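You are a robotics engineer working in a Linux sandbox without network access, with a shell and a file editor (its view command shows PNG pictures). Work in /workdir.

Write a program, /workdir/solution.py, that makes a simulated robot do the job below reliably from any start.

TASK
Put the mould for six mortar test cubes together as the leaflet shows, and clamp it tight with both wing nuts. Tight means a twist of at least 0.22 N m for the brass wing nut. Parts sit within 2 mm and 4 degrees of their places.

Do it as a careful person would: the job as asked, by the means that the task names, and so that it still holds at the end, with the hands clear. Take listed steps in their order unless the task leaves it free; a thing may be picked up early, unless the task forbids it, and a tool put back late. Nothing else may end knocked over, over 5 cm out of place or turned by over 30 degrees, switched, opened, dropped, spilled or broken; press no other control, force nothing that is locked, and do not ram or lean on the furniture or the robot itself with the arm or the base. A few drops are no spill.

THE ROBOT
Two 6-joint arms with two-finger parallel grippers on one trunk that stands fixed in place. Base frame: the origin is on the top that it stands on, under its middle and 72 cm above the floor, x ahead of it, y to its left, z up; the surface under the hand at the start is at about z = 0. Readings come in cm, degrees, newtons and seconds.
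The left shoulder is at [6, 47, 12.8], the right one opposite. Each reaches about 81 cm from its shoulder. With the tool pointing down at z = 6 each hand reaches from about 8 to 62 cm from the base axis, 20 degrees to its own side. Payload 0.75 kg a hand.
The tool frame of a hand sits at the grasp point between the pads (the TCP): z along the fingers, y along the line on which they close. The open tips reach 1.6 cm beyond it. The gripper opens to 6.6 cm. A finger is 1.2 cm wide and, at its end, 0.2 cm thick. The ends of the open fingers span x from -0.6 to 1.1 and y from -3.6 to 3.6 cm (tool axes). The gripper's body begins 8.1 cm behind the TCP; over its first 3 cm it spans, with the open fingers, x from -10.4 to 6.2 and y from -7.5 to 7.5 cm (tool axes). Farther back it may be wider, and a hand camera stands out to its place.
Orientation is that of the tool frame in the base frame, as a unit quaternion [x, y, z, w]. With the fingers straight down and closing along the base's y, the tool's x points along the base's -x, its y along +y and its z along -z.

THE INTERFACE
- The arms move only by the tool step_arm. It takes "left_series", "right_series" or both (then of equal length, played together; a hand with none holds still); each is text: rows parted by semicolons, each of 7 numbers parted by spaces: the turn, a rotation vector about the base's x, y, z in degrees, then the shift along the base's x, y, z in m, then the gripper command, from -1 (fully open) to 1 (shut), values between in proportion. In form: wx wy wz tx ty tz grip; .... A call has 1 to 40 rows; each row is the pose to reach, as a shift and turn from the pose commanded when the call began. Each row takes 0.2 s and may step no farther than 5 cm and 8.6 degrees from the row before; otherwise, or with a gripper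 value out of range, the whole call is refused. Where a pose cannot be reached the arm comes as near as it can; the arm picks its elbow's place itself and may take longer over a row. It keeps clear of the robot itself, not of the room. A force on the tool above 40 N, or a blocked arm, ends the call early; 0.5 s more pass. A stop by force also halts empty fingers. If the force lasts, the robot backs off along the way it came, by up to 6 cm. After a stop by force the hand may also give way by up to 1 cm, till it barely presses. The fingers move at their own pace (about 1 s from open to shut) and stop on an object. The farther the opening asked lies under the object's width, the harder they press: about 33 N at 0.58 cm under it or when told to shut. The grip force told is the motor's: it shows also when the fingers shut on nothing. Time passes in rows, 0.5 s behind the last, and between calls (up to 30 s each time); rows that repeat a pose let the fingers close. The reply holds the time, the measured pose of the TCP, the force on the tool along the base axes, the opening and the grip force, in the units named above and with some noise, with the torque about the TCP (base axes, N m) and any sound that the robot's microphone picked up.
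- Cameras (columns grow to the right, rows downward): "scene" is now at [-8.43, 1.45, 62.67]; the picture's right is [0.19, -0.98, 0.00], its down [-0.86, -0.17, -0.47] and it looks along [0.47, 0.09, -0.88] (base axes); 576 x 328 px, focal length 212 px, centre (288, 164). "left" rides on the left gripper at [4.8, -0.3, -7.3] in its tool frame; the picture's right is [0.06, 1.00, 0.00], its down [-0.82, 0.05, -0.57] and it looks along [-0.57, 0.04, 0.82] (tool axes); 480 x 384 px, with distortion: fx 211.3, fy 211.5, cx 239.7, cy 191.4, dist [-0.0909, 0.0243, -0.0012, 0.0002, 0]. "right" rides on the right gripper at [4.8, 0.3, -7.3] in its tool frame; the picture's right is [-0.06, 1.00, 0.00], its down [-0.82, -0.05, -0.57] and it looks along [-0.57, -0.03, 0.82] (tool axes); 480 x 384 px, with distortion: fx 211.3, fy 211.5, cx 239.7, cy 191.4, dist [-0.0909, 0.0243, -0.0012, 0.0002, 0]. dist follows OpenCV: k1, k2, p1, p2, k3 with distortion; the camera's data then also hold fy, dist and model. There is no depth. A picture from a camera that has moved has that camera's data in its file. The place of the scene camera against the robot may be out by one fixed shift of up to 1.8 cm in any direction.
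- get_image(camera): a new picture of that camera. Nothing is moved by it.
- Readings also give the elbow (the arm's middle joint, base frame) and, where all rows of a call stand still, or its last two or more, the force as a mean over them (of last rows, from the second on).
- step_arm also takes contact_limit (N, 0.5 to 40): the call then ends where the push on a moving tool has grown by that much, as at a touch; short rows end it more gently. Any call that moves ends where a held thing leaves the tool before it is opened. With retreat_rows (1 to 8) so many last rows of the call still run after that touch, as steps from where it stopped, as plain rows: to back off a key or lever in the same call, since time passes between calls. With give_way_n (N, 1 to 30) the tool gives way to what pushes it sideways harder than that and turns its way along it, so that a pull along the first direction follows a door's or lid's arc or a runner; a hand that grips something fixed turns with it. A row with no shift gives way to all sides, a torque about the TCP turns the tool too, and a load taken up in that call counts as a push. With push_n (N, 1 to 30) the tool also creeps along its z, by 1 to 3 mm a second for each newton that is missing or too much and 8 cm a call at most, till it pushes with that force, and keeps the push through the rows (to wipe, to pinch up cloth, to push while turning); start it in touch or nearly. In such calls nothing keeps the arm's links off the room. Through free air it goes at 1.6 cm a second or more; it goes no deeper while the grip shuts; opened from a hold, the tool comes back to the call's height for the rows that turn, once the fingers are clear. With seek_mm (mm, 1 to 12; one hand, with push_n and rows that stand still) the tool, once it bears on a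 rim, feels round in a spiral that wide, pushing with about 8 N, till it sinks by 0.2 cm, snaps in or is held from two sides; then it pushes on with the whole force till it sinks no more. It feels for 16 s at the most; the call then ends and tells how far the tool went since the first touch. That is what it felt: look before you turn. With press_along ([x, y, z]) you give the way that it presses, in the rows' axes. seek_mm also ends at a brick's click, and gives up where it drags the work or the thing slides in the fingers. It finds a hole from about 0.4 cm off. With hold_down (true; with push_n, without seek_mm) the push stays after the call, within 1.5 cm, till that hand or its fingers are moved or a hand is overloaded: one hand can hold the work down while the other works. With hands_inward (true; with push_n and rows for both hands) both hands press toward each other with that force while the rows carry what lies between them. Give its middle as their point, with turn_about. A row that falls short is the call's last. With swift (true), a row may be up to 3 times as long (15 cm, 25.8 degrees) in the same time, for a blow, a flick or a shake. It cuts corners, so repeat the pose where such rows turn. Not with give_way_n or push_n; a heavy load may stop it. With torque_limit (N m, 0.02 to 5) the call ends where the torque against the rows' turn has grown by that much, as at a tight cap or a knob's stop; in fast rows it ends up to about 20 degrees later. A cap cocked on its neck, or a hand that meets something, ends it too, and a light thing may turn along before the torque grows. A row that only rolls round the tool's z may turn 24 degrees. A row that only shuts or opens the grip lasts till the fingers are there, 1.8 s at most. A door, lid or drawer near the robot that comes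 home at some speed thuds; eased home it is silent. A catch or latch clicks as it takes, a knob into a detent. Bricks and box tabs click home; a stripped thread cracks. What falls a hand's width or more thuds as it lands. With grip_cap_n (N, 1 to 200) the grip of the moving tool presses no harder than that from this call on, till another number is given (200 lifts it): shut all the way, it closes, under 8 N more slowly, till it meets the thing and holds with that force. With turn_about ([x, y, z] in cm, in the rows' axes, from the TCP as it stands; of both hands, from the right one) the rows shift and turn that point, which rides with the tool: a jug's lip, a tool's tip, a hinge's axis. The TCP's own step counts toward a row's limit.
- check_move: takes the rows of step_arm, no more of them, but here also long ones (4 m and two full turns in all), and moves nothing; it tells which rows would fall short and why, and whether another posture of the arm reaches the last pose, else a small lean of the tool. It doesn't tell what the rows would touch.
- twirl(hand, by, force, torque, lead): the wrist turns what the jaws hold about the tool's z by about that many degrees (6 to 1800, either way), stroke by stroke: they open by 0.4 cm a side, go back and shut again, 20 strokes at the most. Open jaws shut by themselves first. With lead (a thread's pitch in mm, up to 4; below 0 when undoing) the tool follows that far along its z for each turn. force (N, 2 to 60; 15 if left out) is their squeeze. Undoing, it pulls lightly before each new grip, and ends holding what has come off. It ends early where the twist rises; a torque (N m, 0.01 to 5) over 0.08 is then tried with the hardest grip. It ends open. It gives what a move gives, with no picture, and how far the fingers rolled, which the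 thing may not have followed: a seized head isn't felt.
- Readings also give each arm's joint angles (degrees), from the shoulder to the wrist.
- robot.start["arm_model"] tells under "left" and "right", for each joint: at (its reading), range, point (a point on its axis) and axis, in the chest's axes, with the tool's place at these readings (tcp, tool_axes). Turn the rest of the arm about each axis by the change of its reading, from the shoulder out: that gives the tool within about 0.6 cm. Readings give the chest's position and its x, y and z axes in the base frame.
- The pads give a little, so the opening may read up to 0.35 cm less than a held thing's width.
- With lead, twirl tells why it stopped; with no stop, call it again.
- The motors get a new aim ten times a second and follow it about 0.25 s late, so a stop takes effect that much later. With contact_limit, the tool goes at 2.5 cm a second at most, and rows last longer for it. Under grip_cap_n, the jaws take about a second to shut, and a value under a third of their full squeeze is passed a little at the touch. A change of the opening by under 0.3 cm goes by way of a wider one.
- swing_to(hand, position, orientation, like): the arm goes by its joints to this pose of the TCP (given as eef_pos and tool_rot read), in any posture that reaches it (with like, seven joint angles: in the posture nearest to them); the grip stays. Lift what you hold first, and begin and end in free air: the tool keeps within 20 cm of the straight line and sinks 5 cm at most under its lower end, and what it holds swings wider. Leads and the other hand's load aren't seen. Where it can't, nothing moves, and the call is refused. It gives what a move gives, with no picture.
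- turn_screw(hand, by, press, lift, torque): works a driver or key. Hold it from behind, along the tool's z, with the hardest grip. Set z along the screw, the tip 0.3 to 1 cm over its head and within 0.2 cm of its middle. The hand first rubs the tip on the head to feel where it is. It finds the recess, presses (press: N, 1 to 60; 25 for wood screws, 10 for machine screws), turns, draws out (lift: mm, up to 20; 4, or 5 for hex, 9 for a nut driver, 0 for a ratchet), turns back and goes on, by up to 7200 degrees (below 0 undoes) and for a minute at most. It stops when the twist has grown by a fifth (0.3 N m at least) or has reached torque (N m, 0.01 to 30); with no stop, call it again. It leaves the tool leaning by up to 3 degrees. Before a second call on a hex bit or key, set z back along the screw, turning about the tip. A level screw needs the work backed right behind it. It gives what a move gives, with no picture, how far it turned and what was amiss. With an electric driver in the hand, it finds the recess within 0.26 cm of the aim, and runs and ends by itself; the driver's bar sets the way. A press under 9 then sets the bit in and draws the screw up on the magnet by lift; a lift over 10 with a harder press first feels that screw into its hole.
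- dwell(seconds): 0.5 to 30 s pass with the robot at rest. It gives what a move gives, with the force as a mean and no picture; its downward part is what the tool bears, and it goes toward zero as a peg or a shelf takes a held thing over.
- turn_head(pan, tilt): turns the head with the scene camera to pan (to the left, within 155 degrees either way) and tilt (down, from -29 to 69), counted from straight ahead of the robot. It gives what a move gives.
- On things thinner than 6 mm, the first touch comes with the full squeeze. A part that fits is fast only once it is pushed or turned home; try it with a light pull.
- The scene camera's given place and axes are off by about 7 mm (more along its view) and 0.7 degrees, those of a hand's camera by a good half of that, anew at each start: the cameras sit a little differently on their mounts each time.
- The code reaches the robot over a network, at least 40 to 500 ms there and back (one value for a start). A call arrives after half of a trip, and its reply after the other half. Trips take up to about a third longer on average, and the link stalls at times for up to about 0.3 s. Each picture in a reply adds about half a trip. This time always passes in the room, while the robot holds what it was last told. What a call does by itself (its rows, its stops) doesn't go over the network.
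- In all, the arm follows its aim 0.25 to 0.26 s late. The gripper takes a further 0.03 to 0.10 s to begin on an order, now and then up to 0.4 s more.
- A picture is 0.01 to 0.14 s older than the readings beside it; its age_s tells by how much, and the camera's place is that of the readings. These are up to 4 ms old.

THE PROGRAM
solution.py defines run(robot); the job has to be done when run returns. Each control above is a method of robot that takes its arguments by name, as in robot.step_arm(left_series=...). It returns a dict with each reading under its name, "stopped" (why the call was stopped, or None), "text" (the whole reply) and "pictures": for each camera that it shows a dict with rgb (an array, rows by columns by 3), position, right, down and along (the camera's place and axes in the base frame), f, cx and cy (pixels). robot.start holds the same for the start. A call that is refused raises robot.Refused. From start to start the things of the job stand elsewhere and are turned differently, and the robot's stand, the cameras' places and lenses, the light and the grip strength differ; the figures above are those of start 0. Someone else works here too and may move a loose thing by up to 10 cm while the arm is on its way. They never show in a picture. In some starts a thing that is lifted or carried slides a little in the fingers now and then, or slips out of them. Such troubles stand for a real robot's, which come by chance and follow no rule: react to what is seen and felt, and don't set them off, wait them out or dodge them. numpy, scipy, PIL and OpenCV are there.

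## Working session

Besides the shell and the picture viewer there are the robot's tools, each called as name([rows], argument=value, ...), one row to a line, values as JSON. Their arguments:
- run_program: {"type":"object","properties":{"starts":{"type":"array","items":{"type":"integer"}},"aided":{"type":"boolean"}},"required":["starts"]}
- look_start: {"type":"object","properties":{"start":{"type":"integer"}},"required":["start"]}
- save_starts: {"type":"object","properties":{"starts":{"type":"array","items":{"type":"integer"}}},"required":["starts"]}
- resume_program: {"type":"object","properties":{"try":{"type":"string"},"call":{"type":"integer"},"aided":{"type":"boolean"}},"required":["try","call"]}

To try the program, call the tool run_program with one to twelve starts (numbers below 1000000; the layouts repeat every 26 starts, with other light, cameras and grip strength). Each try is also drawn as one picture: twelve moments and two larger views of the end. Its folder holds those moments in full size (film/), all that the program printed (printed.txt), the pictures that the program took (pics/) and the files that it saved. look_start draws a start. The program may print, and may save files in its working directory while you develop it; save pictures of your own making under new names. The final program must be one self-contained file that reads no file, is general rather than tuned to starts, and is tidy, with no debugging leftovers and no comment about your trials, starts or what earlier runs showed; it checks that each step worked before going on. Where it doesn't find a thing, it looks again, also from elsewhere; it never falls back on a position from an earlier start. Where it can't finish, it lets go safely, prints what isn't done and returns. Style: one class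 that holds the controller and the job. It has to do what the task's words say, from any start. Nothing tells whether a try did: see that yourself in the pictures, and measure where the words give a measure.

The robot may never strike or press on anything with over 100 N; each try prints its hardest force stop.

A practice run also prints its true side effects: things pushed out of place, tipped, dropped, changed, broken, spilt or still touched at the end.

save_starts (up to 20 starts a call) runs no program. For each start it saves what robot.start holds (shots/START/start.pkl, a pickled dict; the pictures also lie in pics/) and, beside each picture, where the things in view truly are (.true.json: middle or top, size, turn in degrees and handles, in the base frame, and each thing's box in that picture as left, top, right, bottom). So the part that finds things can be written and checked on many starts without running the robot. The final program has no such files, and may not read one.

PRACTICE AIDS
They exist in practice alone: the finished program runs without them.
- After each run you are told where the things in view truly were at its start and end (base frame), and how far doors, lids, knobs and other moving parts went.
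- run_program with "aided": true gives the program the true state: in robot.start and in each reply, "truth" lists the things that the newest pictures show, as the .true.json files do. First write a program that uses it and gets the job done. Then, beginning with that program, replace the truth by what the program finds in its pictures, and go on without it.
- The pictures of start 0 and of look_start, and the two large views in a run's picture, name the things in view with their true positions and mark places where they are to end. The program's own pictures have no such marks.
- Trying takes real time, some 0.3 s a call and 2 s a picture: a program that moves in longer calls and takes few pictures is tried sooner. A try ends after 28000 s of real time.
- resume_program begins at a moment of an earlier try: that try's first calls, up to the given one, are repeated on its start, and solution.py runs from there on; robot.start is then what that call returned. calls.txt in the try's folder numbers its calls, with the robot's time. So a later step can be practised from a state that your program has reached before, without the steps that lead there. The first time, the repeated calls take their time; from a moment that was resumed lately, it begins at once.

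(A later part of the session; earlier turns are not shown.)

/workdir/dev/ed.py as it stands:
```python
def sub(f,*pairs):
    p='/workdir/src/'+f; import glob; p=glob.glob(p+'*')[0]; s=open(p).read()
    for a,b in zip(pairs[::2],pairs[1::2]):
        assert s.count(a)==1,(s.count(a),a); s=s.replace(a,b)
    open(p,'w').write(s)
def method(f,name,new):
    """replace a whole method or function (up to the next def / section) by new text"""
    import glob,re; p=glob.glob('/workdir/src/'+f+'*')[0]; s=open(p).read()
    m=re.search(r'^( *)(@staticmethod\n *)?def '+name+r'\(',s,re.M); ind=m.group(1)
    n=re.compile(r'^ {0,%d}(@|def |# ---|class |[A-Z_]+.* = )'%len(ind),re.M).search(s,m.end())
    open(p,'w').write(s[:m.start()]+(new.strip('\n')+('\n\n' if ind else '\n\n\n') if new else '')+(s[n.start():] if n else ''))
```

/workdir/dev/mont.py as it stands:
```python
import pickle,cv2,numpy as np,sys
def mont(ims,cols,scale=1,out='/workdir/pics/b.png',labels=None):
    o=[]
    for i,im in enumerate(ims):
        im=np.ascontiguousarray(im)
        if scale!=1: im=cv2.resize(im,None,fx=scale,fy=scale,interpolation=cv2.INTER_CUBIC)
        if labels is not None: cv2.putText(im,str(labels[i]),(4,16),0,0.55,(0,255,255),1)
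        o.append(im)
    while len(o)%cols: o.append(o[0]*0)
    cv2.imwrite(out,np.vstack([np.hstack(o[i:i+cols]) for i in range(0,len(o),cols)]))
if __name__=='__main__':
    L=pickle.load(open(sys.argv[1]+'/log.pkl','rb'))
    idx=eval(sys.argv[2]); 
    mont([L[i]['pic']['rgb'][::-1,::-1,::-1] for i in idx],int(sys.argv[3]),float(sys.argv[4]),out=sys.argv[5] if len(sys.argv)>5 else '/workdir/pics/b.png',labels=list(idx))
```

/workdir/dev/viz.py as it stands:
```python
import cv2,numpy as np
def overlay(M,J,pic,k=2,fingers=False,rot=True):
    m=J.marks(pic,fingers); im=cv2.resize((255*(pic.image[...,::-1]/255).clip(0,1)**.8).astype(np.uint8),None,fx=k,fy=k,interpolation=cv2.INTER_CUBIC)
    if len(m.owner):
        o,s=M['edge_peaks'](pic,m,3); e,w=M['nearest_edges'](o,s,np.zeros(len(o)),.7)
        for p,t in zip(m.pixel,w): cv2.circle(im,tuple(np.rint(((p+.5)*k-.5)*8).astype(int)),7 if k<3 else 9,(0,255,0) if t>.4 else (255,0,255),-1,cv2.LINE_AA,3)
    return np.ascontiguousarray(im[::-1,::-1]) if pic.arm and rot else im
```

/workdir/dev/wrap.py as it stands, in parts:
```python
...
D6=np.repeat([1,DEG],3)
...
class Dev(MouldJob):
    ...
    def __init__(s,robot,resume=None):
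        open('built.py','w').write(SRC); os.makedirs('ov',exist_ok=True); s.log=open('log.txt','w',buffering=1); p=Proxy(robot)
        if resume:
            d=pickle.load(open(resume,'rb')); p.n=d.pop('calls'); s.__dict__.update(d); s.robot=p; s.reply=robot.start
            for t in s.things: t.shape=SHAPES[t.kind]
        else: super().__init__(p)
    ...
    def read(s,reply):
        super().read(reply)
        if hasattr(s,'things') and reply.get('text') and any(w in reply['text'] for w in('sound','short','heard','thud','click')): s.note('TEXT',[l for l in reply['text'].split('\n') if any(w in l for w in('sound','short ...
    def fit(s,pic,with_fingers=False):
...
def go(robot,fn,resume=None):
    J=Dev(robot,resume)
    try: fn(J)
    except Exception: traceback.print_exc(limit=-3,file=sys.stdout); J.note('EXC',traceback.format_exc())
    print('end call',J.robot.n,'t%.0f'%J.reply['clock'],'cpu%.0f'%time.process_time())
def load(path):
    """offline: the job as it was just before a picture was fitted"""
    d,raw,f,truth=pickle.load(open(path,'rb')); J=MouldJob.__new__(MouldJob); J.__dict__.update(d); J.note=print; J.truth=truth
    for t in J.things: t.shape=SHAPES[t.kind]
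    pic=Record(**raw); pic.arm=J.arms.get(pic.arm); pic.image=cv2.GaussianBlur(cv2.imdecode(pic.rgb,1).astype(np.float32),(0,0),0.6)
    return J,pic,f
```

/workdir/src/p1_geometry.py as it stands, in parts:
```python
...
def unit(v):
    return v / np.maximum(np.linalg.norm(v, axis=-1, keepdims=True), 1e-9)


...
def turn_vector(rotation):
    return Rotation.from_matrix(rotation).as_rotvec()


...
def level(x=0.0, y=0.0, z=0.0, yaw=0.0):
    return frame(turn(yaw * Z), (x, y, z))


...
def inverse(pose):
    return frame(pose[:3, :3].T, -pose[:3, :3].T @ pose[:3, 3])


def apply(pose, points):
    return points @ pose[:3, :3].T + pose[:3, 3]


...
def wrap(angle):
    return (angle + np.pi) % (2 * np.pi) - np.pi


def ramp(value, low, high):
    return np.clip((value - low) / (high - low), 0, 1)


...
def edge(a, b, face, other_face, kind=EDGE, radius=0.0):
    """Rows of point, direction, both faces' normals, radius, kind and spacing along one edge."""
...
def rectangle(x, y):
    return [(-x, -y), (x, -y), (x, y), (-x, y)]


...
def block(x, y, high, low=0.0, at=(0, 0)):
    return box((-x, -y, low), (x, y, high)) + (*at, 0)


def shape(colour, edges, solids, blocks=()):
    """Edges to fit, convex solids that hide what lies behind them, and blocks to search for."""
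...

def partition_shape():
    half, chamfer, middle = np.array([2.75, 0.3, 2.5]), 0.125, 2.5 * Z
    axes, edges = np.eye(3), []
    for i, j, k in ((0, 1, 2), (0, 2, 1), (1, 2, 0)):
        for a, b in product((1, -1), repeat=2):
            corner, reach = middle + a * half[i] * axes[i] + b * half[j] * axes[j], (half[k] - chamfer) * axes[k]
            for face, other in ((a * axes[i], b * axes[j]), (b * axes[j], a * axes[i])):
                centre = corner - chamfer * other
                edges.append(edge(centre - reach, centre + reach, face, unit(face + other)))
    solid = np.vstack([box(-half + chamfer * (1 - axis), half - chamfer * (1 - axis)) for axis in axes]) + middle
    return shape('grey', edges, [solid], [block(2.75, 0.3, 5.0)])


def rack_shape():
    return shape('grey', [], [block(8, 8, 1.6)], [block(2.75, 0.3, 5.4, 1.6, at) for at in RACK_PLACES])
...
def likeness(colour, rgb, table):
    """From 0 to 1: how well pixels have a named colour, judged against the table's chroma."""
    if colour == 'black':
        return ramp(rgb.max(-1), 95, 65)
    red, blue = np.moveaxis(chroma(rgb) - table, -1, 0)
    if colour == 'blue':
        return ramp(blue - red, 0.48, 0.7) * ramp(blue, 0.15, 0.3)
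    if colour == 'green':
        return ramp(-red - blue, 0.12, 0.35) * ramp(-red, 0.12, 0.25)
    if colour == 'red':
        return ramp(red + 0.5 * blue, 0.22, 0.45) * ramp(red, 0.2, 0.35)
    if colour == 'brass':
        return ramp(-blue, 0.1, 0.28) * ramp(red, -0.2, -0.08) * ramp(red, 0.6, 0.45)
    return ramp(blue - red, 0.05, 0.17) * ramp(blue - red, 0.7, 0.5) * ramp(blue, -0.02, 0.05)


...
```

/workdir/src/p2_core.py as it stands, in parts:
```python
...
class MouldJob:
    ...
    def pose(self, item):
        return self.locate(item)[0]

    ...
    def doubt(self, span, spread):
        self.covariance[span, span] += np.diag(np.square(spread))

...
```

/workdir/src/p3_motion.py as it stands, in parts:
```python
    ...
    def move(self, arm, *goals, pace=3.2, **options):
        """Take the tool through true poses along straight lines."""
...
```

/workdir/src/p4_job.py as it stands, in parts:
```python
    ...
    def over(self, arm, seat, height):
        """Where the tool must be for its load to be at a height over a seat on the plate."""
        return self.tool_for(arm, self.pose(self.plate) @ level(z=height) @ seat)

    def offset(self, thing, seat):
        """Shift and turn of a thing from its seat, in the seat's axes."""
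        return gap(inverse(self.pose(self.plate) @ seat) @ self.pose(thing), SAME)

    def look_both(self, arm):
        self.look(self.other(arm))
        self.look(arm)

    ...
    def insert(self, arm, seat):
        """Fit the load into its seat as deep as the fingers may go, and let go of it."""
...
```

```bash
cd /workdir; cat > dev/lg.sh <<'EOF'
#!/bin/bash
# lg.sh RUN FROM TO : compact log
awk -v a=$2 -v b=$3 '$1+0>=a && $1+0<=b' /workdir/runs/$1/log.txt | sed -E 's/ dq \[[^]]*\]//; s/ [0-9.]+s jump \[[^]]*\]//; s/ +/ /g; s/\[ /[/g; s/([ [-])0\./\1./g' | cut -c1-${4:-210}
EOF
chmod +x dev/lg.sh; dev/lg.sh 014_start21 92 104; echo; dev/lg.sh 014_start0 123 130; echo; dev/lg.sh 014_start11 62 95; echo; dev/lg.sh 014_start5 137 172
```

```text
93 t178 see l ou12:9/109
94 t180 mv l 6 at [41.88 28.51 7.36] err [.01 -.06 .04 .01 .00 .17] F [1.30 -.60 5.80] 
95 t180 see l ou12:9/107
96 t183 mv l 8 at [41.96 28.55 4.36] err [.07 -.01 -.01 -.15 -.04 -.09] F [1.20 -1.60 5.00] 
97 t183 see l ou12:8/119
98 t186 grip outer wall 1.17 [-.01 .05 .10 -.03 -.04 -.12]
99 t186 see l ou12:9/107 l-held [.03 .02 -.08 -.73 .03 .00]
100 t188 mv l 7 at [41.85 28.64 6.03] err [-.08 .05 -.37 .16 .40 .02] F [.30 -.80 -14.00] 
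101 t188 see l ou12:8/110 l-held [.04 .02 -.09 -.84 .03 .05]
103 t192 mv l 63 at [41.46 28.61 14.74] err [6.04 28.36 1.16 -.95 2.31 -174.77] F [8.10 -4.90 -.90] stopped in row 9 (left hand): the held thing left the tool; the commanded pose is now the measured one
103 t192 EXC Traceback (most recent call last):

123 t213 CHECKPOINT walls
123 t213 plan -6.00 .00 right [31.17 -2.51 .99] True
124 t216 mv r 11 at [19.11 -25.93 10.90] err [.19 .17 .18 -.07 -.38 -.44] F [2.20 1.70 7.60] 
125 t216 see r pl0:8/71 pa2:7/32 pa3:6/32 pa4:7/31 pa5:9/28 pa6:6/43 pa8:7/14 pa9:9/19 mi10:9/90 ou11:9/89 ou12:9/111 yo13:8/79 nu15:9/16 nu16:8/15
126 t220 mv r 7 at [18.94 -26.16 7.71] err [.05 .00 -.00 -.14 .05 -.05] F [.70 2.40 6.50] 
127 t220 see r pl0:8/63 pa2:5/92 pa3:7/86 pa4:8/39 pa5:9/31 pa6:6/105 pa8:8/14 pa9:9/21 mi10:9/91 ou11:9/77 ou12:9/87 yo13:8/89 nu15:9/21
127 t220 EXC Traceback (most recent call last):

62 t110 mv l 4 at [32.60 38.95 10.33] err [-.07 -.19 .03 .08 .06 .09] F [1.30 .50 6.30] 
64 t111 see l pl0:8/101 pa4:8/12 pa5:8/16 pa9:8/16 mi10:6/97 ou11:9/143 ou12:7/116
65 t114 mv l 6 at [32.68 39.25 7.29] err [.01 .11 -.01 -.03 -.28 -.34] F [.80 -1.90 6.10] 
66 t114 see l pl0:8/98 mi10:6/109 ou11:9/146 ou12:8/109
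67 t117 mv l 8 at [32.64 39.14 4.38] err [-.04 .00 .03 .06 -.16 .31] F [1.00 -.20 6.20] 
68 t117 see l pl0:8/101 mi10:5/74 ou11:8/142 ou12:8/103
69 t119 mv l 2 at [32.70 39.10 4.17] err [.03 -.04 -.04 .00 -.02 -.15] F [-9.50 2.80 2.80] 
70 t120 grip outer wall 1.15 [.04 -.03 -.04 .02 -.01 -.15]
71 t120 see l pl0:7/44 mi10:6/36 ou11:8/143 ou12:8/103 l-held [-.00 -.02 -.10 1.17 .17 -.18]
72 t123 mv l 7 at [32.78 39.13 6.33] err [-.01 -.00 -.01 .00 .17 -.17] F [4.70 -1.30 -12.80] 
73 t123 see l pl0:8/42 mi10:6/57 ou11:8/143 ou12:8/113 l-held [-.00 -.05 -.12 1.93 .28 -.19]
74 t129 mv l 23 at [23.05 11.34 13.02] err [.02 .12 -.54 .54 .47 -.12] F [.10 .90 1.50] 
75 t131 mv r 6 at [19.69 -14.23 13.32] err [-.05 -.10 .30 .48 -.13 .05] F [6.80 10.70 1.20] 
76 t131 see r pl0:8/86 pa3:7/101 pa4:6/34 pa5:8/30 pa7:7/78 pa8:7/31 pa9:7/25 mi10:9/60 ou11:8/63 nu16:8/12 l-held [.03 -.03 -.11 .03 .51 -.29]
77 t131 see l pl0:9/86 mi10:9/153 ou11:9/142 yo13:8/53 yo14:8/15 l-held [-.04 .01 -.06 .45 .09 -.12]
78 t134 mv l 8 at [22.96 11.31 7.01] err [-.08 .04 -.15 -.00 .26 -.10] F [-.40 -2.00 3.20] 
79 t136 mv l 2 at [23.11 11.31 7.17] err [.07 .03 .01 .20 -.11 .34] F [-1.40 5.70 -9.20] 
80 t137 mv l 2 at [23.08 11.26 7.09] err [.03 -.02 -.07 -.04 -.02 .02] F [7.20 -15.00 -5.90] 
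81 t137 see r pl0:8/89 pa3:7/101 pa4:6/34 pa5:8/30 pa7:7/78 pa8:7/31 pa9:7/24 mi10:9/80 ou11:8/66 nu16:7/12 l-held [-.03 .01 -.06 .45 .09 -.11]
82 t137 see l pl0:9/59 pa2:9/13 pa3:9/14 pa4:9/12 pa5:8/26 mi10:8/134 ou11:9/142 yo13:6/31 yo14:8/13 l-held [-.03 .01 -.06 .48 .10 -.09]
82 t137 offset [.01 .06 2.00 .06 .05 .06]
83 t141 mv l 9 P at [23.09 11.07 6.16] err [.04 -.21 .45 -.53 -.22 -.15] F [.30 -3.70 6.60] 
83 t141 lowered .60 [.05 -.25 1.05 -.53 -.21 -.16]
84 t143 mv l 9 P at [23.14 11.01 5.98] err [.09 -.27 1.07 -1.10 -.35 -.09] F [.60 -1.60 23.00] 
84 t143 lowered -.20 [.10 -.35 .86 -1.11 -.32 -.11]
85 t143 see r pl0:8/84 pa3:7/101 pa4:6/33 pa5:8/30 pa7:7/78 pa8:7/31 pa9:7/24 mi10:8/83 ou11:8/74 nu16:8/12 l-held [.00 .03 -.05 .52 5.19 .12]
86 t143 see l pl0:9/53 pa2:9/12 pa3:9/13 pa4:9/12 pa5:8/29 mi10:8/118 ou11:9/133 yo13:7/18 yo14:7/15 l-held [-.05 .01 -.06 .79 5.09 .09]
86 t143 deep [.10 -.05 .86 3.99 -.07 -.36]
88 t149 mv l 8 at [23.13 10.96 9.85] err [-.01 -.01 .34 -.23 -.00 -.28] F [.10 -2.40 -8.30] 
89 t149 see r pl0:8/86 pa3:7/101 pa4:7/33 pa5:8/30 pa7:7/79 pa8:7/31 pa9:7/24 mi10:9/83 ou11:8/79 ou12:8/20 nu16:8/12
90 t149 see l pl0:9/102 pa3:9/13 pa4:9/12 pa5:8/25 pa6:8/16 pa7:8/14 pa8:9/12 mi10:9/136 ou11:7/140 yo13:8/46 yo14:8/41
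90 t149 seated? outer wall [.13 -.12 .48 1.90 .46 -.56] True
91 t152 mv l 2 at [23.12 11.20 9.29] err [.03 -.09 .08 .05 -.13 .20] F [-5.90 11.70 -2.90] 
93 t156 mv l 10 P at [23.35 11.14 8.64] err [.26 -.15 1.54 -1.24 -.85 .28] F [.30 -.30 32.20] 
94 t158 mv l 6 at [23.15 11.39 10.63] err [.06 .10 .03 -.32 -.37 -.00] F [.90 -.90 -8.60] 

137 t261 mv r 12 at [24.29 -30.80 10.62] err [.03 .06 -.09 -.13 .12 .13] F [.50 -.50 7.50] 
138 t261 see r pl0:8/64 pa2:3/32 pa3:7/32 pa4:8/29 pa5:9/28 pa6:6/38 pa9:9/15 mi10:6/31 ou11:8/116 ou12:8/97 yo14:9/96 nu15:8/16 nu16:9/17
139 t264 mv r 6 at [24.31 -30.87 7.61] err [.10 -.01 -.09 .01 -.35 -.26] F [2.00 -.10 6.00] 
140 t264 see r pl0:9/57 pa2:6/91 pa3:7/81 pa4:9/35 pa5:9/29 pa6:7/103 pa8:8/13 pa9:8/18 mi10:6/31 ou11:8/117 ou12:8/107 yo14:8/99 nu15:8/17 nu16:8/18
141 t268 mv r 7 at [24.20 -30.91 5.44] err [-.01 -.07 -.06 .13 .20 -.11] F [1.20 -1.20 6.80] 
142 t268 see r pl0:9/59 pa2:7/95 pa3:7/96 pa4:8/39 pa5:9/30 pa6:6/80 pa8:8/15 pa9:9/20 mi10:4/15 ou11:8/89 ou12:8/87 yo14:8/98 nu15:9/16 nu16:9/20
143 t271 grip partition 5.43 [.03 .04 .09 .16 .07 -.14]
144 t271 see r pl0:9/59 pa2:7/96 pa3:7/96 pa4:8/39 pa5:9/30 pa6:6/97 pa9:9/17 mi10:4/15 ou11:8/88 ou12:8/88 yo14:8/98 nu15:9/16 nu16:9/20 r-held [.13 -.01 -.18 -.58 3.10 -.69]
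145 t274 mv r 7 at [24.29 -30.77 7.94] err [.04 .07 .36 .44 -.41 -.13] F [2.20 2.60 -8.80] 
146 t274 see r pl0:9/59 pa2:6/121 pa3:7/76 pa4:8/35 pa5:9/28 pa6:7/103 pa9:8/14 mi10:6/30 ou11:8/118 ou12:8/111 yo14:8/92 nu15:9/16 nu16:8/18 r-held [.18 -.02 -.20 -.80 4.97 -.89]
147 t280 mv l 17 at [22.82 28.11 22.80] err [-.18 .10 .77 -1.73 -1.38 -.21] F [8.10 -8.80 3.30] 
148 t285 mv r 21 at [31.85 -8.20 12.96] err [-.11 .05 -.73 -.65 .37 .24] F [1.60 1.10 4.20] 
149 t288 mv l 11 at [32.25 11.49 12.61] err [-.07 .16 -.40 .43 .31 .16] F [-8.60 7.10 .00] 
151 t290 see l pl0:8/107 pa2:8/33 mi10:9/147 ou11:8/170 ou12:9/216 r-held [.13 -.01 -.13 -.21 4.55 -1.38]
152 t290 see r pl0:8/103 pa2:8/120 mi10:8/134 ou11:8/156 ou12:9/186 r-held [.14 -.02 -.28 -.12 -.57 -.47]
153 t294 mv r 6 at [31.96 -8.22 10.87] err [-.03 -.03 -.33 -.55 .01 .10] F [-7.90 -15.20 -4.30] 
154 t295 mv r 2 at [31.96 -8.14 11.06] err [-.04 .04 -.15 -.11 .08 .10] F [1.00 5.60 -6.60] 
155 t295 see l pl0:8/106 pa2:8/33 mi10:8/142 ou11:8/168 ou12:9/213 r-held [.13 -.02 -.26 -.07 -.52 -.54]
156 t295 see r pl0:8/107 pa2:8/120 mi10:8/160 ou11:8/145 ou12:9/194 r-held [.14 -.01 -.28 .13 -.66 -.34]
156 t295 offset [.02 .15 5.37 .03 -.27 -.04]
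157 t298 mv r 2 at [31.90 -8.25 11.12] err [-.11 -.07 -.08 -.12 .02 .02] F [6.40 12.30 -3.50] 
158 t300 mv r 2 at [32.06 -8.18 11.16] err [.04 .00 -.05 .04 .15 .01] F [-8.60 -14.70 -4.30] 
159 t300 see l pl0:9/104 pa2:6/32 mi10:8/141 ou11:8/170 ou12:9/213 r-held [.13 -.01 -.27 .20 -.62 -.32]
160 t300 see r pl0:7/106 pa2:8/119 mi10:8/161 ou11:8/145 ou12:8/193 r-held [.15 -.00 -.29 .29 -.71 -.22]
160 t300 offset [.09 .12 5.40 .03 -.14 -.06]
161 t302 mv r 2 at [31.97 -8.26 11.17] err [-.04 -.09 -.02 -.30 .11 -.02] F [3.70 7.00 -6.80] 
162 t304 mv r 2 at [32.03 -8.22 11.21] err [.00 -.05 .02 -.11 .12 -.00] F [5.10 10.20 -3.60] 
163 t304 see l pl0:9/104 pa2:7/32 pa4:8/12 mi10:8/142 ou11:8/171 ou12:9/214 r-held [.14 -.00 -.28 .32 -.69 -.23]
164 t304 see r pl0:8/106 pa2:8/119 mi10:8/159 ou11:8/146 ou12:9/196 r-held [.15 .00 -.29 .37 -.74 -.16]
164 t304 offset [.05 .04 5.52 -.09 -.06 -.06]
165 t308 mv r 10 P at [32.18 -7.70 10.80] err [.13 .48 1.05 1.50 -.51 -.23] F [3.40 9.70 18.90] 
165 t308 lowered 4.00 [.05 .62 5.05 1.56 -.21 -.21]
166 t311 mv r 6 at [32.37 -7.68 11.60] err [.19 .03 -.01 .19 .01 -.12] F [-.30 .90 -9.40] 
167 t311 see r pl0:7/108 pa2:8/121 mi10:8/157 ou11:8/150 ou12:9/183 r-held [.21 .01 -.50 1.72 3.81 -.41]
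168 t313 mv r 2 at [32.13 -8.14 11.07] err [.07 .04 .06 .03 -.33 -.00] F [10.00 17.90 -.60] 
169 t314 mv r 2 at [32.01 -8.23 10.98] err [-.05 -.06 -.05 .01 .17 -.03] F [6.90 10.70 -1.50] 
170 t314 see l pl0:9/105 pa2:7/31 mi10:8/141 ou11:8/171 ou12:9/213 r-held [.19 -.00 -.45 1.58 3.96 -.72]
171 t314 see r pl0:8/115 pa2:8/121 mi10:8/152 ou11:8/163 ou12:9/195 r-held [.20 -.00 -.47 1.66 3.94 -.68]
171 t314 offset [.00 .02 5.41 -.20 .21 .25]
172 t319 mv r 9 P at [32.23 -7.76 10.77] err [.15 .45 1.18 1.59 -.82 -.22] F [5.40 8.20 17.20] 
172 t319 lowered 4.00 [.11 .59 5.16 1.69 -.51 -.22]
```

```bash
cd /workdir; grep -E '^(78|79|80|83|84) .* mv' runs/014_start11/log.txt | sed 's/at .*dq/dq/'; grep -E '^(153|154|157|158|161|162|165|166|168|169|172) .* mv' runs/014_start5/log.txt | sed 's/at .*dq/dq/'; cat > dev/show.py <<'EOF'
"""show.py RUN 'n1,n2' cols scale [crop x0,y0,x1,y1 in the upright 2x overlay]"""
import sys,cv2,numpy as np; sys.path.insert(0,'/workdir/dev')
from mont import mont
r=sys.argv[1]; ns=[int(x) for x in sys.argv[2].split(',')]
ims=[cv2.imread(f'/workdir/runs/{r}/ov/{n:04d}.jpg') for n in ns]
ims=[np.pad(i,((0,max(0,768-i.shape[0])),(0,0),(0,0)))[:,(i.shape[1]-960)//2:][:,:960] for i in ims]
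if len(sys.argv)>5: x0,y0,x1,y1=eval(sys.argv[5]); ims=[i[y0:y1,x0:x1] for i in ims]
mont(ims,int(sys.argv[3]),float(sys.argv[4]),labels=ns)
EOF
python3 dev/show.py 014_start5 142,146,164,163 2 1 150,200,810,700
```

```text
78 t134  mv l 8  dq [-0.03  0.07  0.21  0.26 -0.19 -0.25] F [-0.40 -2.00  3.20] 
79 t136  mv l 2  dq [-0.01  0.08 -0.13 -0.20  0.20  0.41] F [-1.40  5.70 -9.20] 
80 t137  mv l 2  dq [-0.02  0.08  0.03 -0.01 -0.17  0.01] F [  7.20 -15.00  -5.90] 
83 t141  mv l 9 P dq [ 0.07 -0.39 -0.38  0.02  0.20 -0.10] F [ 0.30 -3.70  6.60] 
84 t143  mv l 9 P dq [-0.02 -1.19 -0.54  0.17  0.58 -0.22] F [ 0.60 -1.60 23.00] 
153 t294  mv r 6  dq [ 0.13  0.40  0.03 -0.28  0.07  0.08] F [ -7.90 -15.20  -4.30] 
154 t295  mv r 2  dq [ 0.06  0.19 -0.01  0.01 -0.05 -0.03] F [ 1.00  5.60 -6.60] 
157 t298  mv r 2  dq [ 0.09 -0.11  0.35 -0.05 -0.12  0.10] F [ 6.40 12.30 -3.50] 
158 t300  mv r 2  dq [-0.10  0.09 -0.06  0.15  0.00 -0.15] F [ -8.60 -14.70  -4.30] 
161 t302  mv r 2  dq [ 0.02  0.03 -0.00 -0.06  0.28  0.02] F [ 3.70  7.00 -6.80] 
162 t304  mv r 2  dq [-0.05  0.03 -0.08  0.05  0.20 -0.08] F [ 5.10 10.20 -3.60] 
165 t308  mv r 10 P dq [ 0.02 -0.64 -1.06  0.36  0.17  0.14] F [ 3.40  9.70 18.90] 
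166 t311  mv r 6  dq [-0.22  0.14 -0.22  0.11 -0.09 -0.12] F [-0.30  0.90 -9.40] 
168 t313  mv r 2  dq [ 0.07 -0.02 -0.07 -0.28 -0.10  0.15] F [10.00 17.90 -0.60] 
169 t314  mv r 2  dq [-0.05 -0.08  0.21  0.16 -0.05 -0.07] F [ 6.90 10.70 -1.50] 
172 t319  mv r 9 P dq [ 0.07 -0.93 -0.78  0.15 -0.06  0.25] F [ 5.40  8.20 17.20] 
```

View /workdir/pics/b.png

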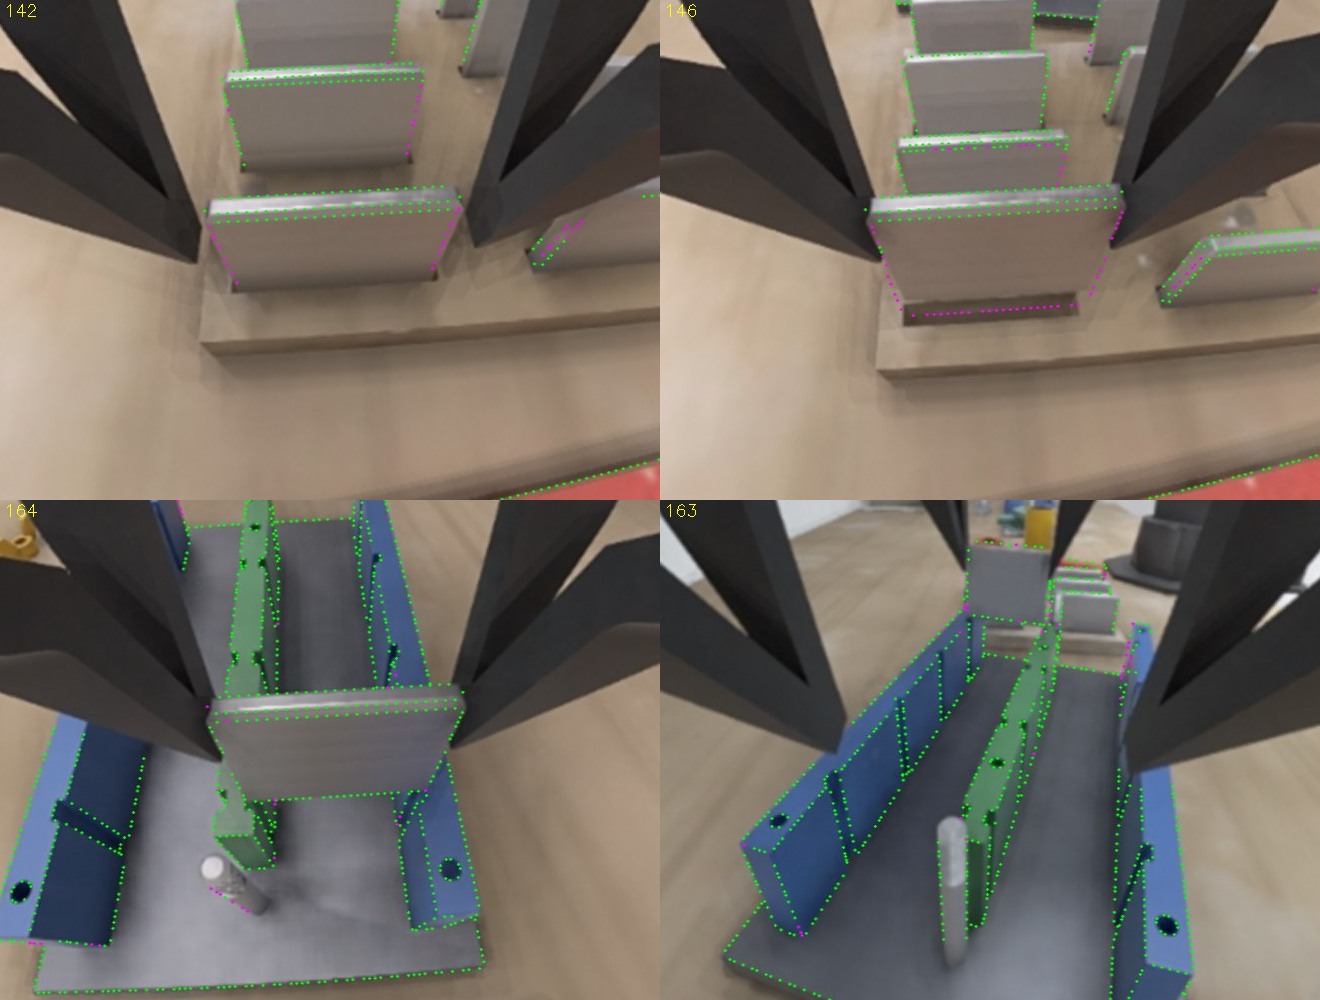

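```bash
cd /workdir; cat > dev/zoom.py <<'EOF'
"""zoom.py RUN n x0,y0,x1,y1 (upright 1x pixels) scale : refit offline, show raw and overlay"""
import sys; sys.path.insert(0,'/workdir/dev')
from wrap import *
out=[]
for spec in sys.argv[2:]:
    n,x0,y0,x1,y1,k=eval(spec)
    J,pic,f=load(f'/workdir/runs/{sys.argv[1]}/ov/{n:04d}.pkl')
    for t in J.things: t.shape=SHAPES[t.kind]
    J.fit(pic,f); ov=overlay(globals(),J,pic,k,f)
    raw=cv2.resize((255*(cv2.imdecode(pic.rgb,1)[...,::-1]/255.)**.8).astype(np.uint8),None,fx=k,fy=k,interpolation=cv2.INTER_CUBIC)
    if pic.arm: raw=raw[::-1,::-1]
    out.append(np.hstack([i[y0*k:y1*k,x0*k:x1*k] for i in (raw,ov)]))
w=max(o.shape[1] for o in out)
cv2.imwrite('/workdir/pics/b.png',np.vstack([np.pad(o,((0,0),(0,w-o.shape[1]),(0,0))) for o in out]))
EOF
python3 dev/zoom.py 014_start5 164,170,185,320,275,5 142,170,185,320,255,5
```

```text
(no output)
```

View /workdir/pics/b.png

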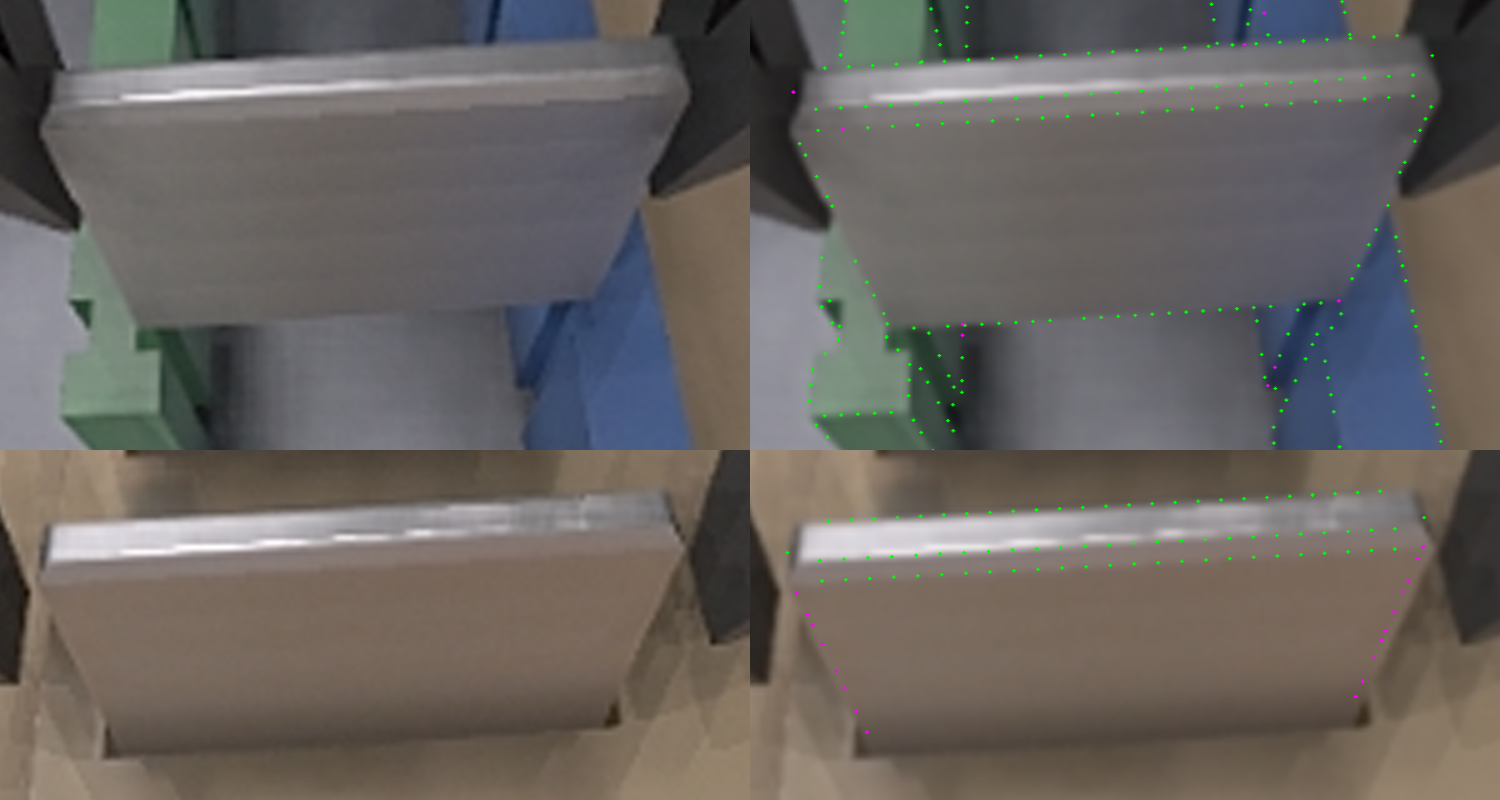

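```bash
cd /workdir; cat > dev/t13.py <<'EOF'
import sys; sys.path.insert(0,'/workdir/dev')
import wrap as W_
from wrap import *
old=W_.likeness
W_.likeness=lambda c,rgb,t: np.ones(rgb.shape[:-1]) if c=='grey' else old(c,rgb,t)
for run,ns in (('014_start5',(138,140,142,144,146,152,156,164)),('014_start0',(125,127))):
  for n in ns:
    J,pic,f=load(f'runs/{run}/ov/{n:04d}.pkl'); P=[J.things[i] for i in (2,3,6)]
    for t in P:
        if t.parent is not J.plate: J.doubt(t.span,np.r_[.15,.15,.15,1*DEG,1*DEG,1*DEG])
    J.fit(pic)
    print(n,*['| %d %.2f/%d '%(t.number,t.support,t.shown)+str(J.pose(t)[:3,3] if t.parent is not J.right else (inverse(J.pose(J.right))@J.pose(t))[:3,3])+str(turn_vector(J.pose(t)[:3,:3])/DEG) for t in P if t.shown>20], 'top',apply(J.pose(P[0]),5*Z), apply(inverse(J.pose(J.right))@J.pose(P[0]),5*Z))
EOF
python3 dev/t13.py
```

```text
138 | 2 0.84/31 [ 24.19 -31.22   0.36][ 0.68 -0.21 -1.08] | 3 0.83/32 [ 24.22 -26.99   0.41][ 0.64  0.10 -1.02] | 6 0.84/39 [ 32.68 -31.33   0.54][ 0.46 -0.41 -1.69] top [ 24.17 -31.28   5.36] [0.51 0.15 5.28]
140 | 2 0.70/91 [ 24.16 -31.13   0.33][ 0.37 -0.45 -0.62] | 3 0.84/81 [ 24.27 -27.00   0.46][ 0.78 -0.01 -0.77] | 6 0.78/107 [ 32.69 -31.33   0.53][ 0.42  0.10 -1.35] top [ 24.12 -31.16   5.33] [0.40 0.23 2.23]
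142 | 2 0.83/98 [ 24.23 -31.25   0.50][-0.14  0.09 -0.73] | 3 0.82/97 [ 24.31 -27.05   0.50][ 0.49 -0.46 -1.12] | 6 0.78/84 [ 32.69 -31.33   0.51][ 0.14 -0.32 -1.28] top [ 24.24 -31.24   5.50] [ 0.41  0.03 -0.09]
144 | 2 0.83/97 [0.63 0.02 4.72][-1.22  0.18 -0.86] | 3 0.81/98 [ 24.31 -27.03   0.50][ 0.55 -0.37 -1.07] | 6 0.78/98 [ 32.68 -31.34   0.53][ 0.17 -0.72 -1.31] top [ 24.23 -31.33   5.65] [ 0.49  0.02 -0.28]
146 | 2 0.82/120 [ 0.50 -0.01  4.68][ 0.97 -0.59 -1.03] | 3 0.73/76 [ 24.32 -26.95   0.45][ 0.25 -0.61  0.03] | 6 0.78/107 [ 32.70 -31.30   0.52][ 0.40  0.03 -1.35] top [ 24.35 -31.22   8.23] [ 0.51  0.02 -0.32]
152 | 2 0.83/120 [ 0.46 -0.01  4.64][  4.90  -1.37 -13.77] top [31.58 -8.65 13.12] [ 0.54  0.01 -0.36]
156 | 2 0.83/120 [ 0.45 -0.02  4.67][  0.28  -0.61 -13.56] top [31.90 -8.54 11.46] [ 0.53  0.02 -0.33]
164 | 2 0.83/120 [ 0.46 -0.02  4.65][  0.23  -0.10 -13.32] top [31.95 -8.66 11.61] [ 0.54  0.01 -0.35]
125 | 2 0.82/33 [ 18.91 -26.53   0.45][-0.27 -0.10 -0.23] | 3 0.82/32 [ 18.89 -22.25   0.36][-0.64  0.18  0.12] | 6 0.57/44 [ 27.52 -26.30   0.35][ 0.32  1.16 -1.52] top [ 18.90 -26.51   5.45] [0.65 0.21 5.56]
127 | 2 0.55/93 [ 18.89 -26.53   0.65][-0.70  0.57  0.32] | 3 0.82/86 [ 18.90 -22.27   0.45][-0.41  0.29  0.14] | 6 0.72/107 [ 27.44 -26.39   0.46][ 0.29 -0.35 -0.72] top [ 18.94 -26.47   5.65] [ 0.36 -0.14  2.03]
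```

```bash
cd /workdir; python3 - <<'EOF'
import sys; sys.path.insert(0,'dev')
from wrap import *
out=[]
for run,n,y0 in (('014_start5',142,188),('014_start5',144,188),('014_start5',164,188)):
    J,pic,f=load(f'runs/{run}/ov/{n:04d}.pkl'); k=12
    raw=cv2.imdecode(pic.rgb,1)[::-1,::-1,::-1]
    raw=cv2.resize((255*(raw/255.)**.7).astype(np.uint8),None,fx=k,fy=k,interpolation=cv2.INTER_CUBIC)
    out.append(np.hstack([raw[y0*k:(y0+36)*k,170*k:220*k],raw[y0*k:(y0+36)*k,270*k:320*k]]))
cv2.imwrite('pics/b.png',np.vstack(out))
EOF
```

```text
(no output)
```

View /workdir/pics/b.png

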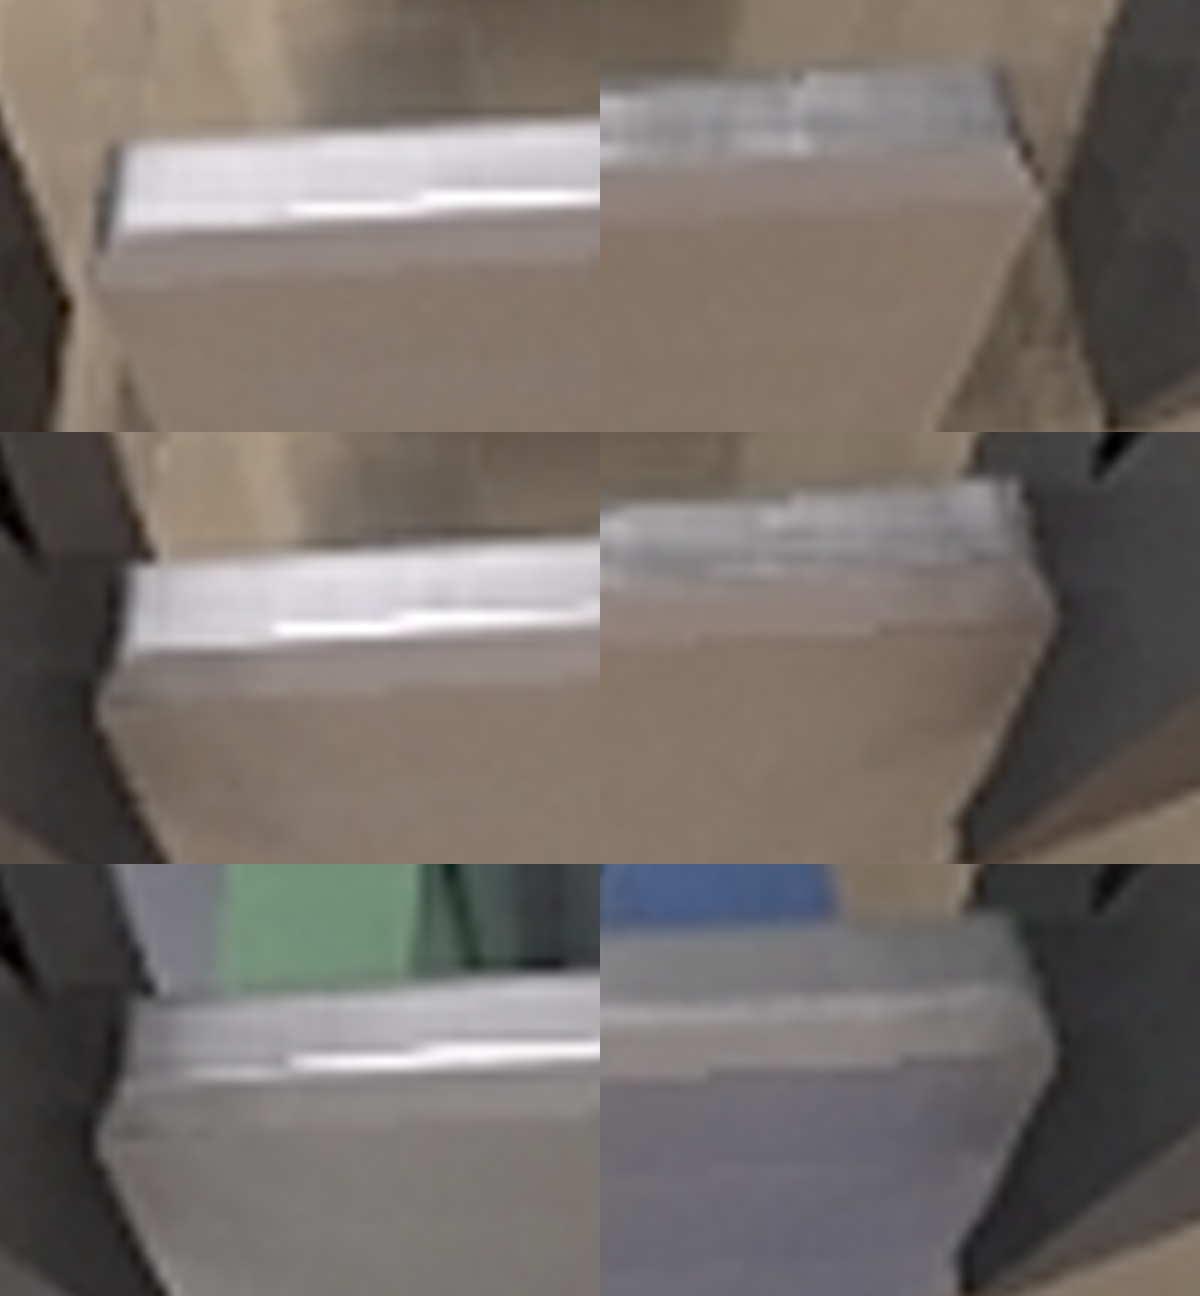

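```bash
cd /workdir; PYTHONPATH=dev python3 - <<'EOF'
from ed import *
method('p1','partition_shape','''
def partition_shape():
    """A slab whose top and foot are chamfered all round."""
    chamfer, edges = 0.125, []
    corners = np.c_[rectangle(2.75, 0.3), np.zeros(4)]
    inner = corners - chamfer * np.sign(corners)
    for i, (out, last_out) in enumerate(((-X, Y), (-Y, -X), (X, -Y), (Y, X))):
        edges.append(edge(corners[i - 1] + chamfer * Z, corners[i - 1] + (5 - chamfer) * Z, out, last_out))
        for up, end in ((Z, 5 * Z), (-Z, 0 * Z)):
            edges.append(edge(inner[i - 1] + end, inner[i] + end, up, unit(up + out)))
            edges.append(edge(corners[i - 1] + end - chamfer * up, corners[i] + end - chamfer * up, out, unit(up + out)))
    solid = np.vstack([block(2.75, 0.3, 5 - chamfer, chamfer), block(2.75 - chamfer, 0.3 - chamfer, 5)])
    return shape('shiny', edges, [solid], [block(2.75, 0.3, 5.0)])
''')
sub('p1',"""    if colour == 'brass':
""","""    if colour == 'shiny':
        return ramp(np.abs(blue - red - 0.15), 0.55, 0.4) * ramp(red + blue, -0.35, -0.2) * ramp(rgb.max(-1), 35, 60)
    if colour == 'brass':
""")
s=open('dev/wrap.py').read()
s=s.replace("d=pickle.load(open(resume,'rb')); p.n","d=pickle.load(open(resume,'rb')); d=d[0] if isinstance(d,tuple) else d; p.n")
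open('dev/wrap.py','w').write(s)
EOF
sed -i 's/^W_.likeness.*//' dev/t13.py; python3 dev/t13.py | sed 's/| [36] [^|t]*//g'
```

```text
138 | 2 0.77/35 [ 24.24 -31.27   0.43][ 0.65  0.32 -1.28] top [ 24.26 -31.32   5.43] [0.56 0.05 5.21]
140 | 2 0.75/96 [ 24.23 -31.18   0.30][-0.28 -0.14 -0.61] top [ 24.22 -31.15   5.30] [0.39 0.13 2.26]
142 | 2 0.85/102 [ 24.24 -31.17   0.40][ 0.04 -0.04 -0.77] top [ 24.23 -31.18   5.40] [0.34 0.03 0.02]
144 | 2 0.84/91 [ 0.39 -0.01  4.96][-0.16  0.61 -0.27] top [ 24.29 -31.18   5.41] [ 0.33 -0.05 -0.04]
146 | 2 0.84/115 [ 0.38 -0.01  4.98][ 0.17  0.40 -0.21] top [ 24.44 -31.03   7.94] [ 0.32 -0.07 -0.02]
152 | 2 0.84/115 [ 0.35 -0.01  4.95][  4.03  -0.62 -13.36] top [31.69 -8.46 12.83] [ 0.35 -0.05 -0.05]
156 | 2 0.85/113 [ 0.35 -0.02  4.92][ -0.33   0.03 -13.14] top [31.99 -8.40 11.21] [ 0.37 -0.03 -0.08]
164 | 2 0.85/112 [ 0.35 -0.02  4.91][ -0.45   0.37 -13.07] top [32.02 -8.51 11.34] [ 0.37 -0.02 -0.09]
125 | 2 0.78/36 [ 18.88 -26.51   0.39][-0.65  0.51 -0.30] top [ 18.92 -26.46   5.39] [0.63 0.19 5.61]
127 | 2 0.61/97 [ 18.90 -26.39   0.33][-0.65  0.63  0.59] top [ 18.95 -26.34   5.33] [ 0.23 -0.15  2.35]
```

```bash
cd /workdir; cat > solution.py <<'EOF'
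import sys; sys.path.insert(0,'/workdir/dev')
from wrap import *
def job(J):
    arm=J.right; seat=level(3.1,-8.4,1); t=arm.load
    if abs(J.offset(t,seat)[5])>1: seat=level(3.1,-8.4,1,np.pi)
    J.doubt(t.span,IN_HAND*3); J.look_both(arm)
    def off(): return (J.offset(t,seat)/D6)
    for dx,dy in [(0,0),(0,0),(0,.1),(0,-.1),(0,.18),(0,-.18),(.1,0),(-.1,0),(.18,0),(-.18,0),(0,0),(.07,.07),(-.07,-.07),(0,.26),(0,-.26),(0,0)]:
        s=level(dx,dy)@seat
        J.move(arm,J.over(arm,s,6.8),pace=1.0); J.doubt(t.span,IN_HAND); J.look_both(arm); o=[]
        for h in (6.2,5.8,5.5,5.25):
            J.move(arm,J.over(arm,s,h),pace=0.3); o.append(off()[:3]-(dx,dy,h))
        a=off()
        J.move(arm,J.over(arm,s,4.4),pace=0.2,pressing=True); b=off()
        print(dx,dy,'steps',*o,'| at',a[[0,1,5]],'end',b[:3],'IN' if b[2]<4.75 else 'no')
def run(robot): go(robot,job,resume='/workdir/runs/014_start5/ov/0164.pkl')
EOF
```

```text
(no output)
```

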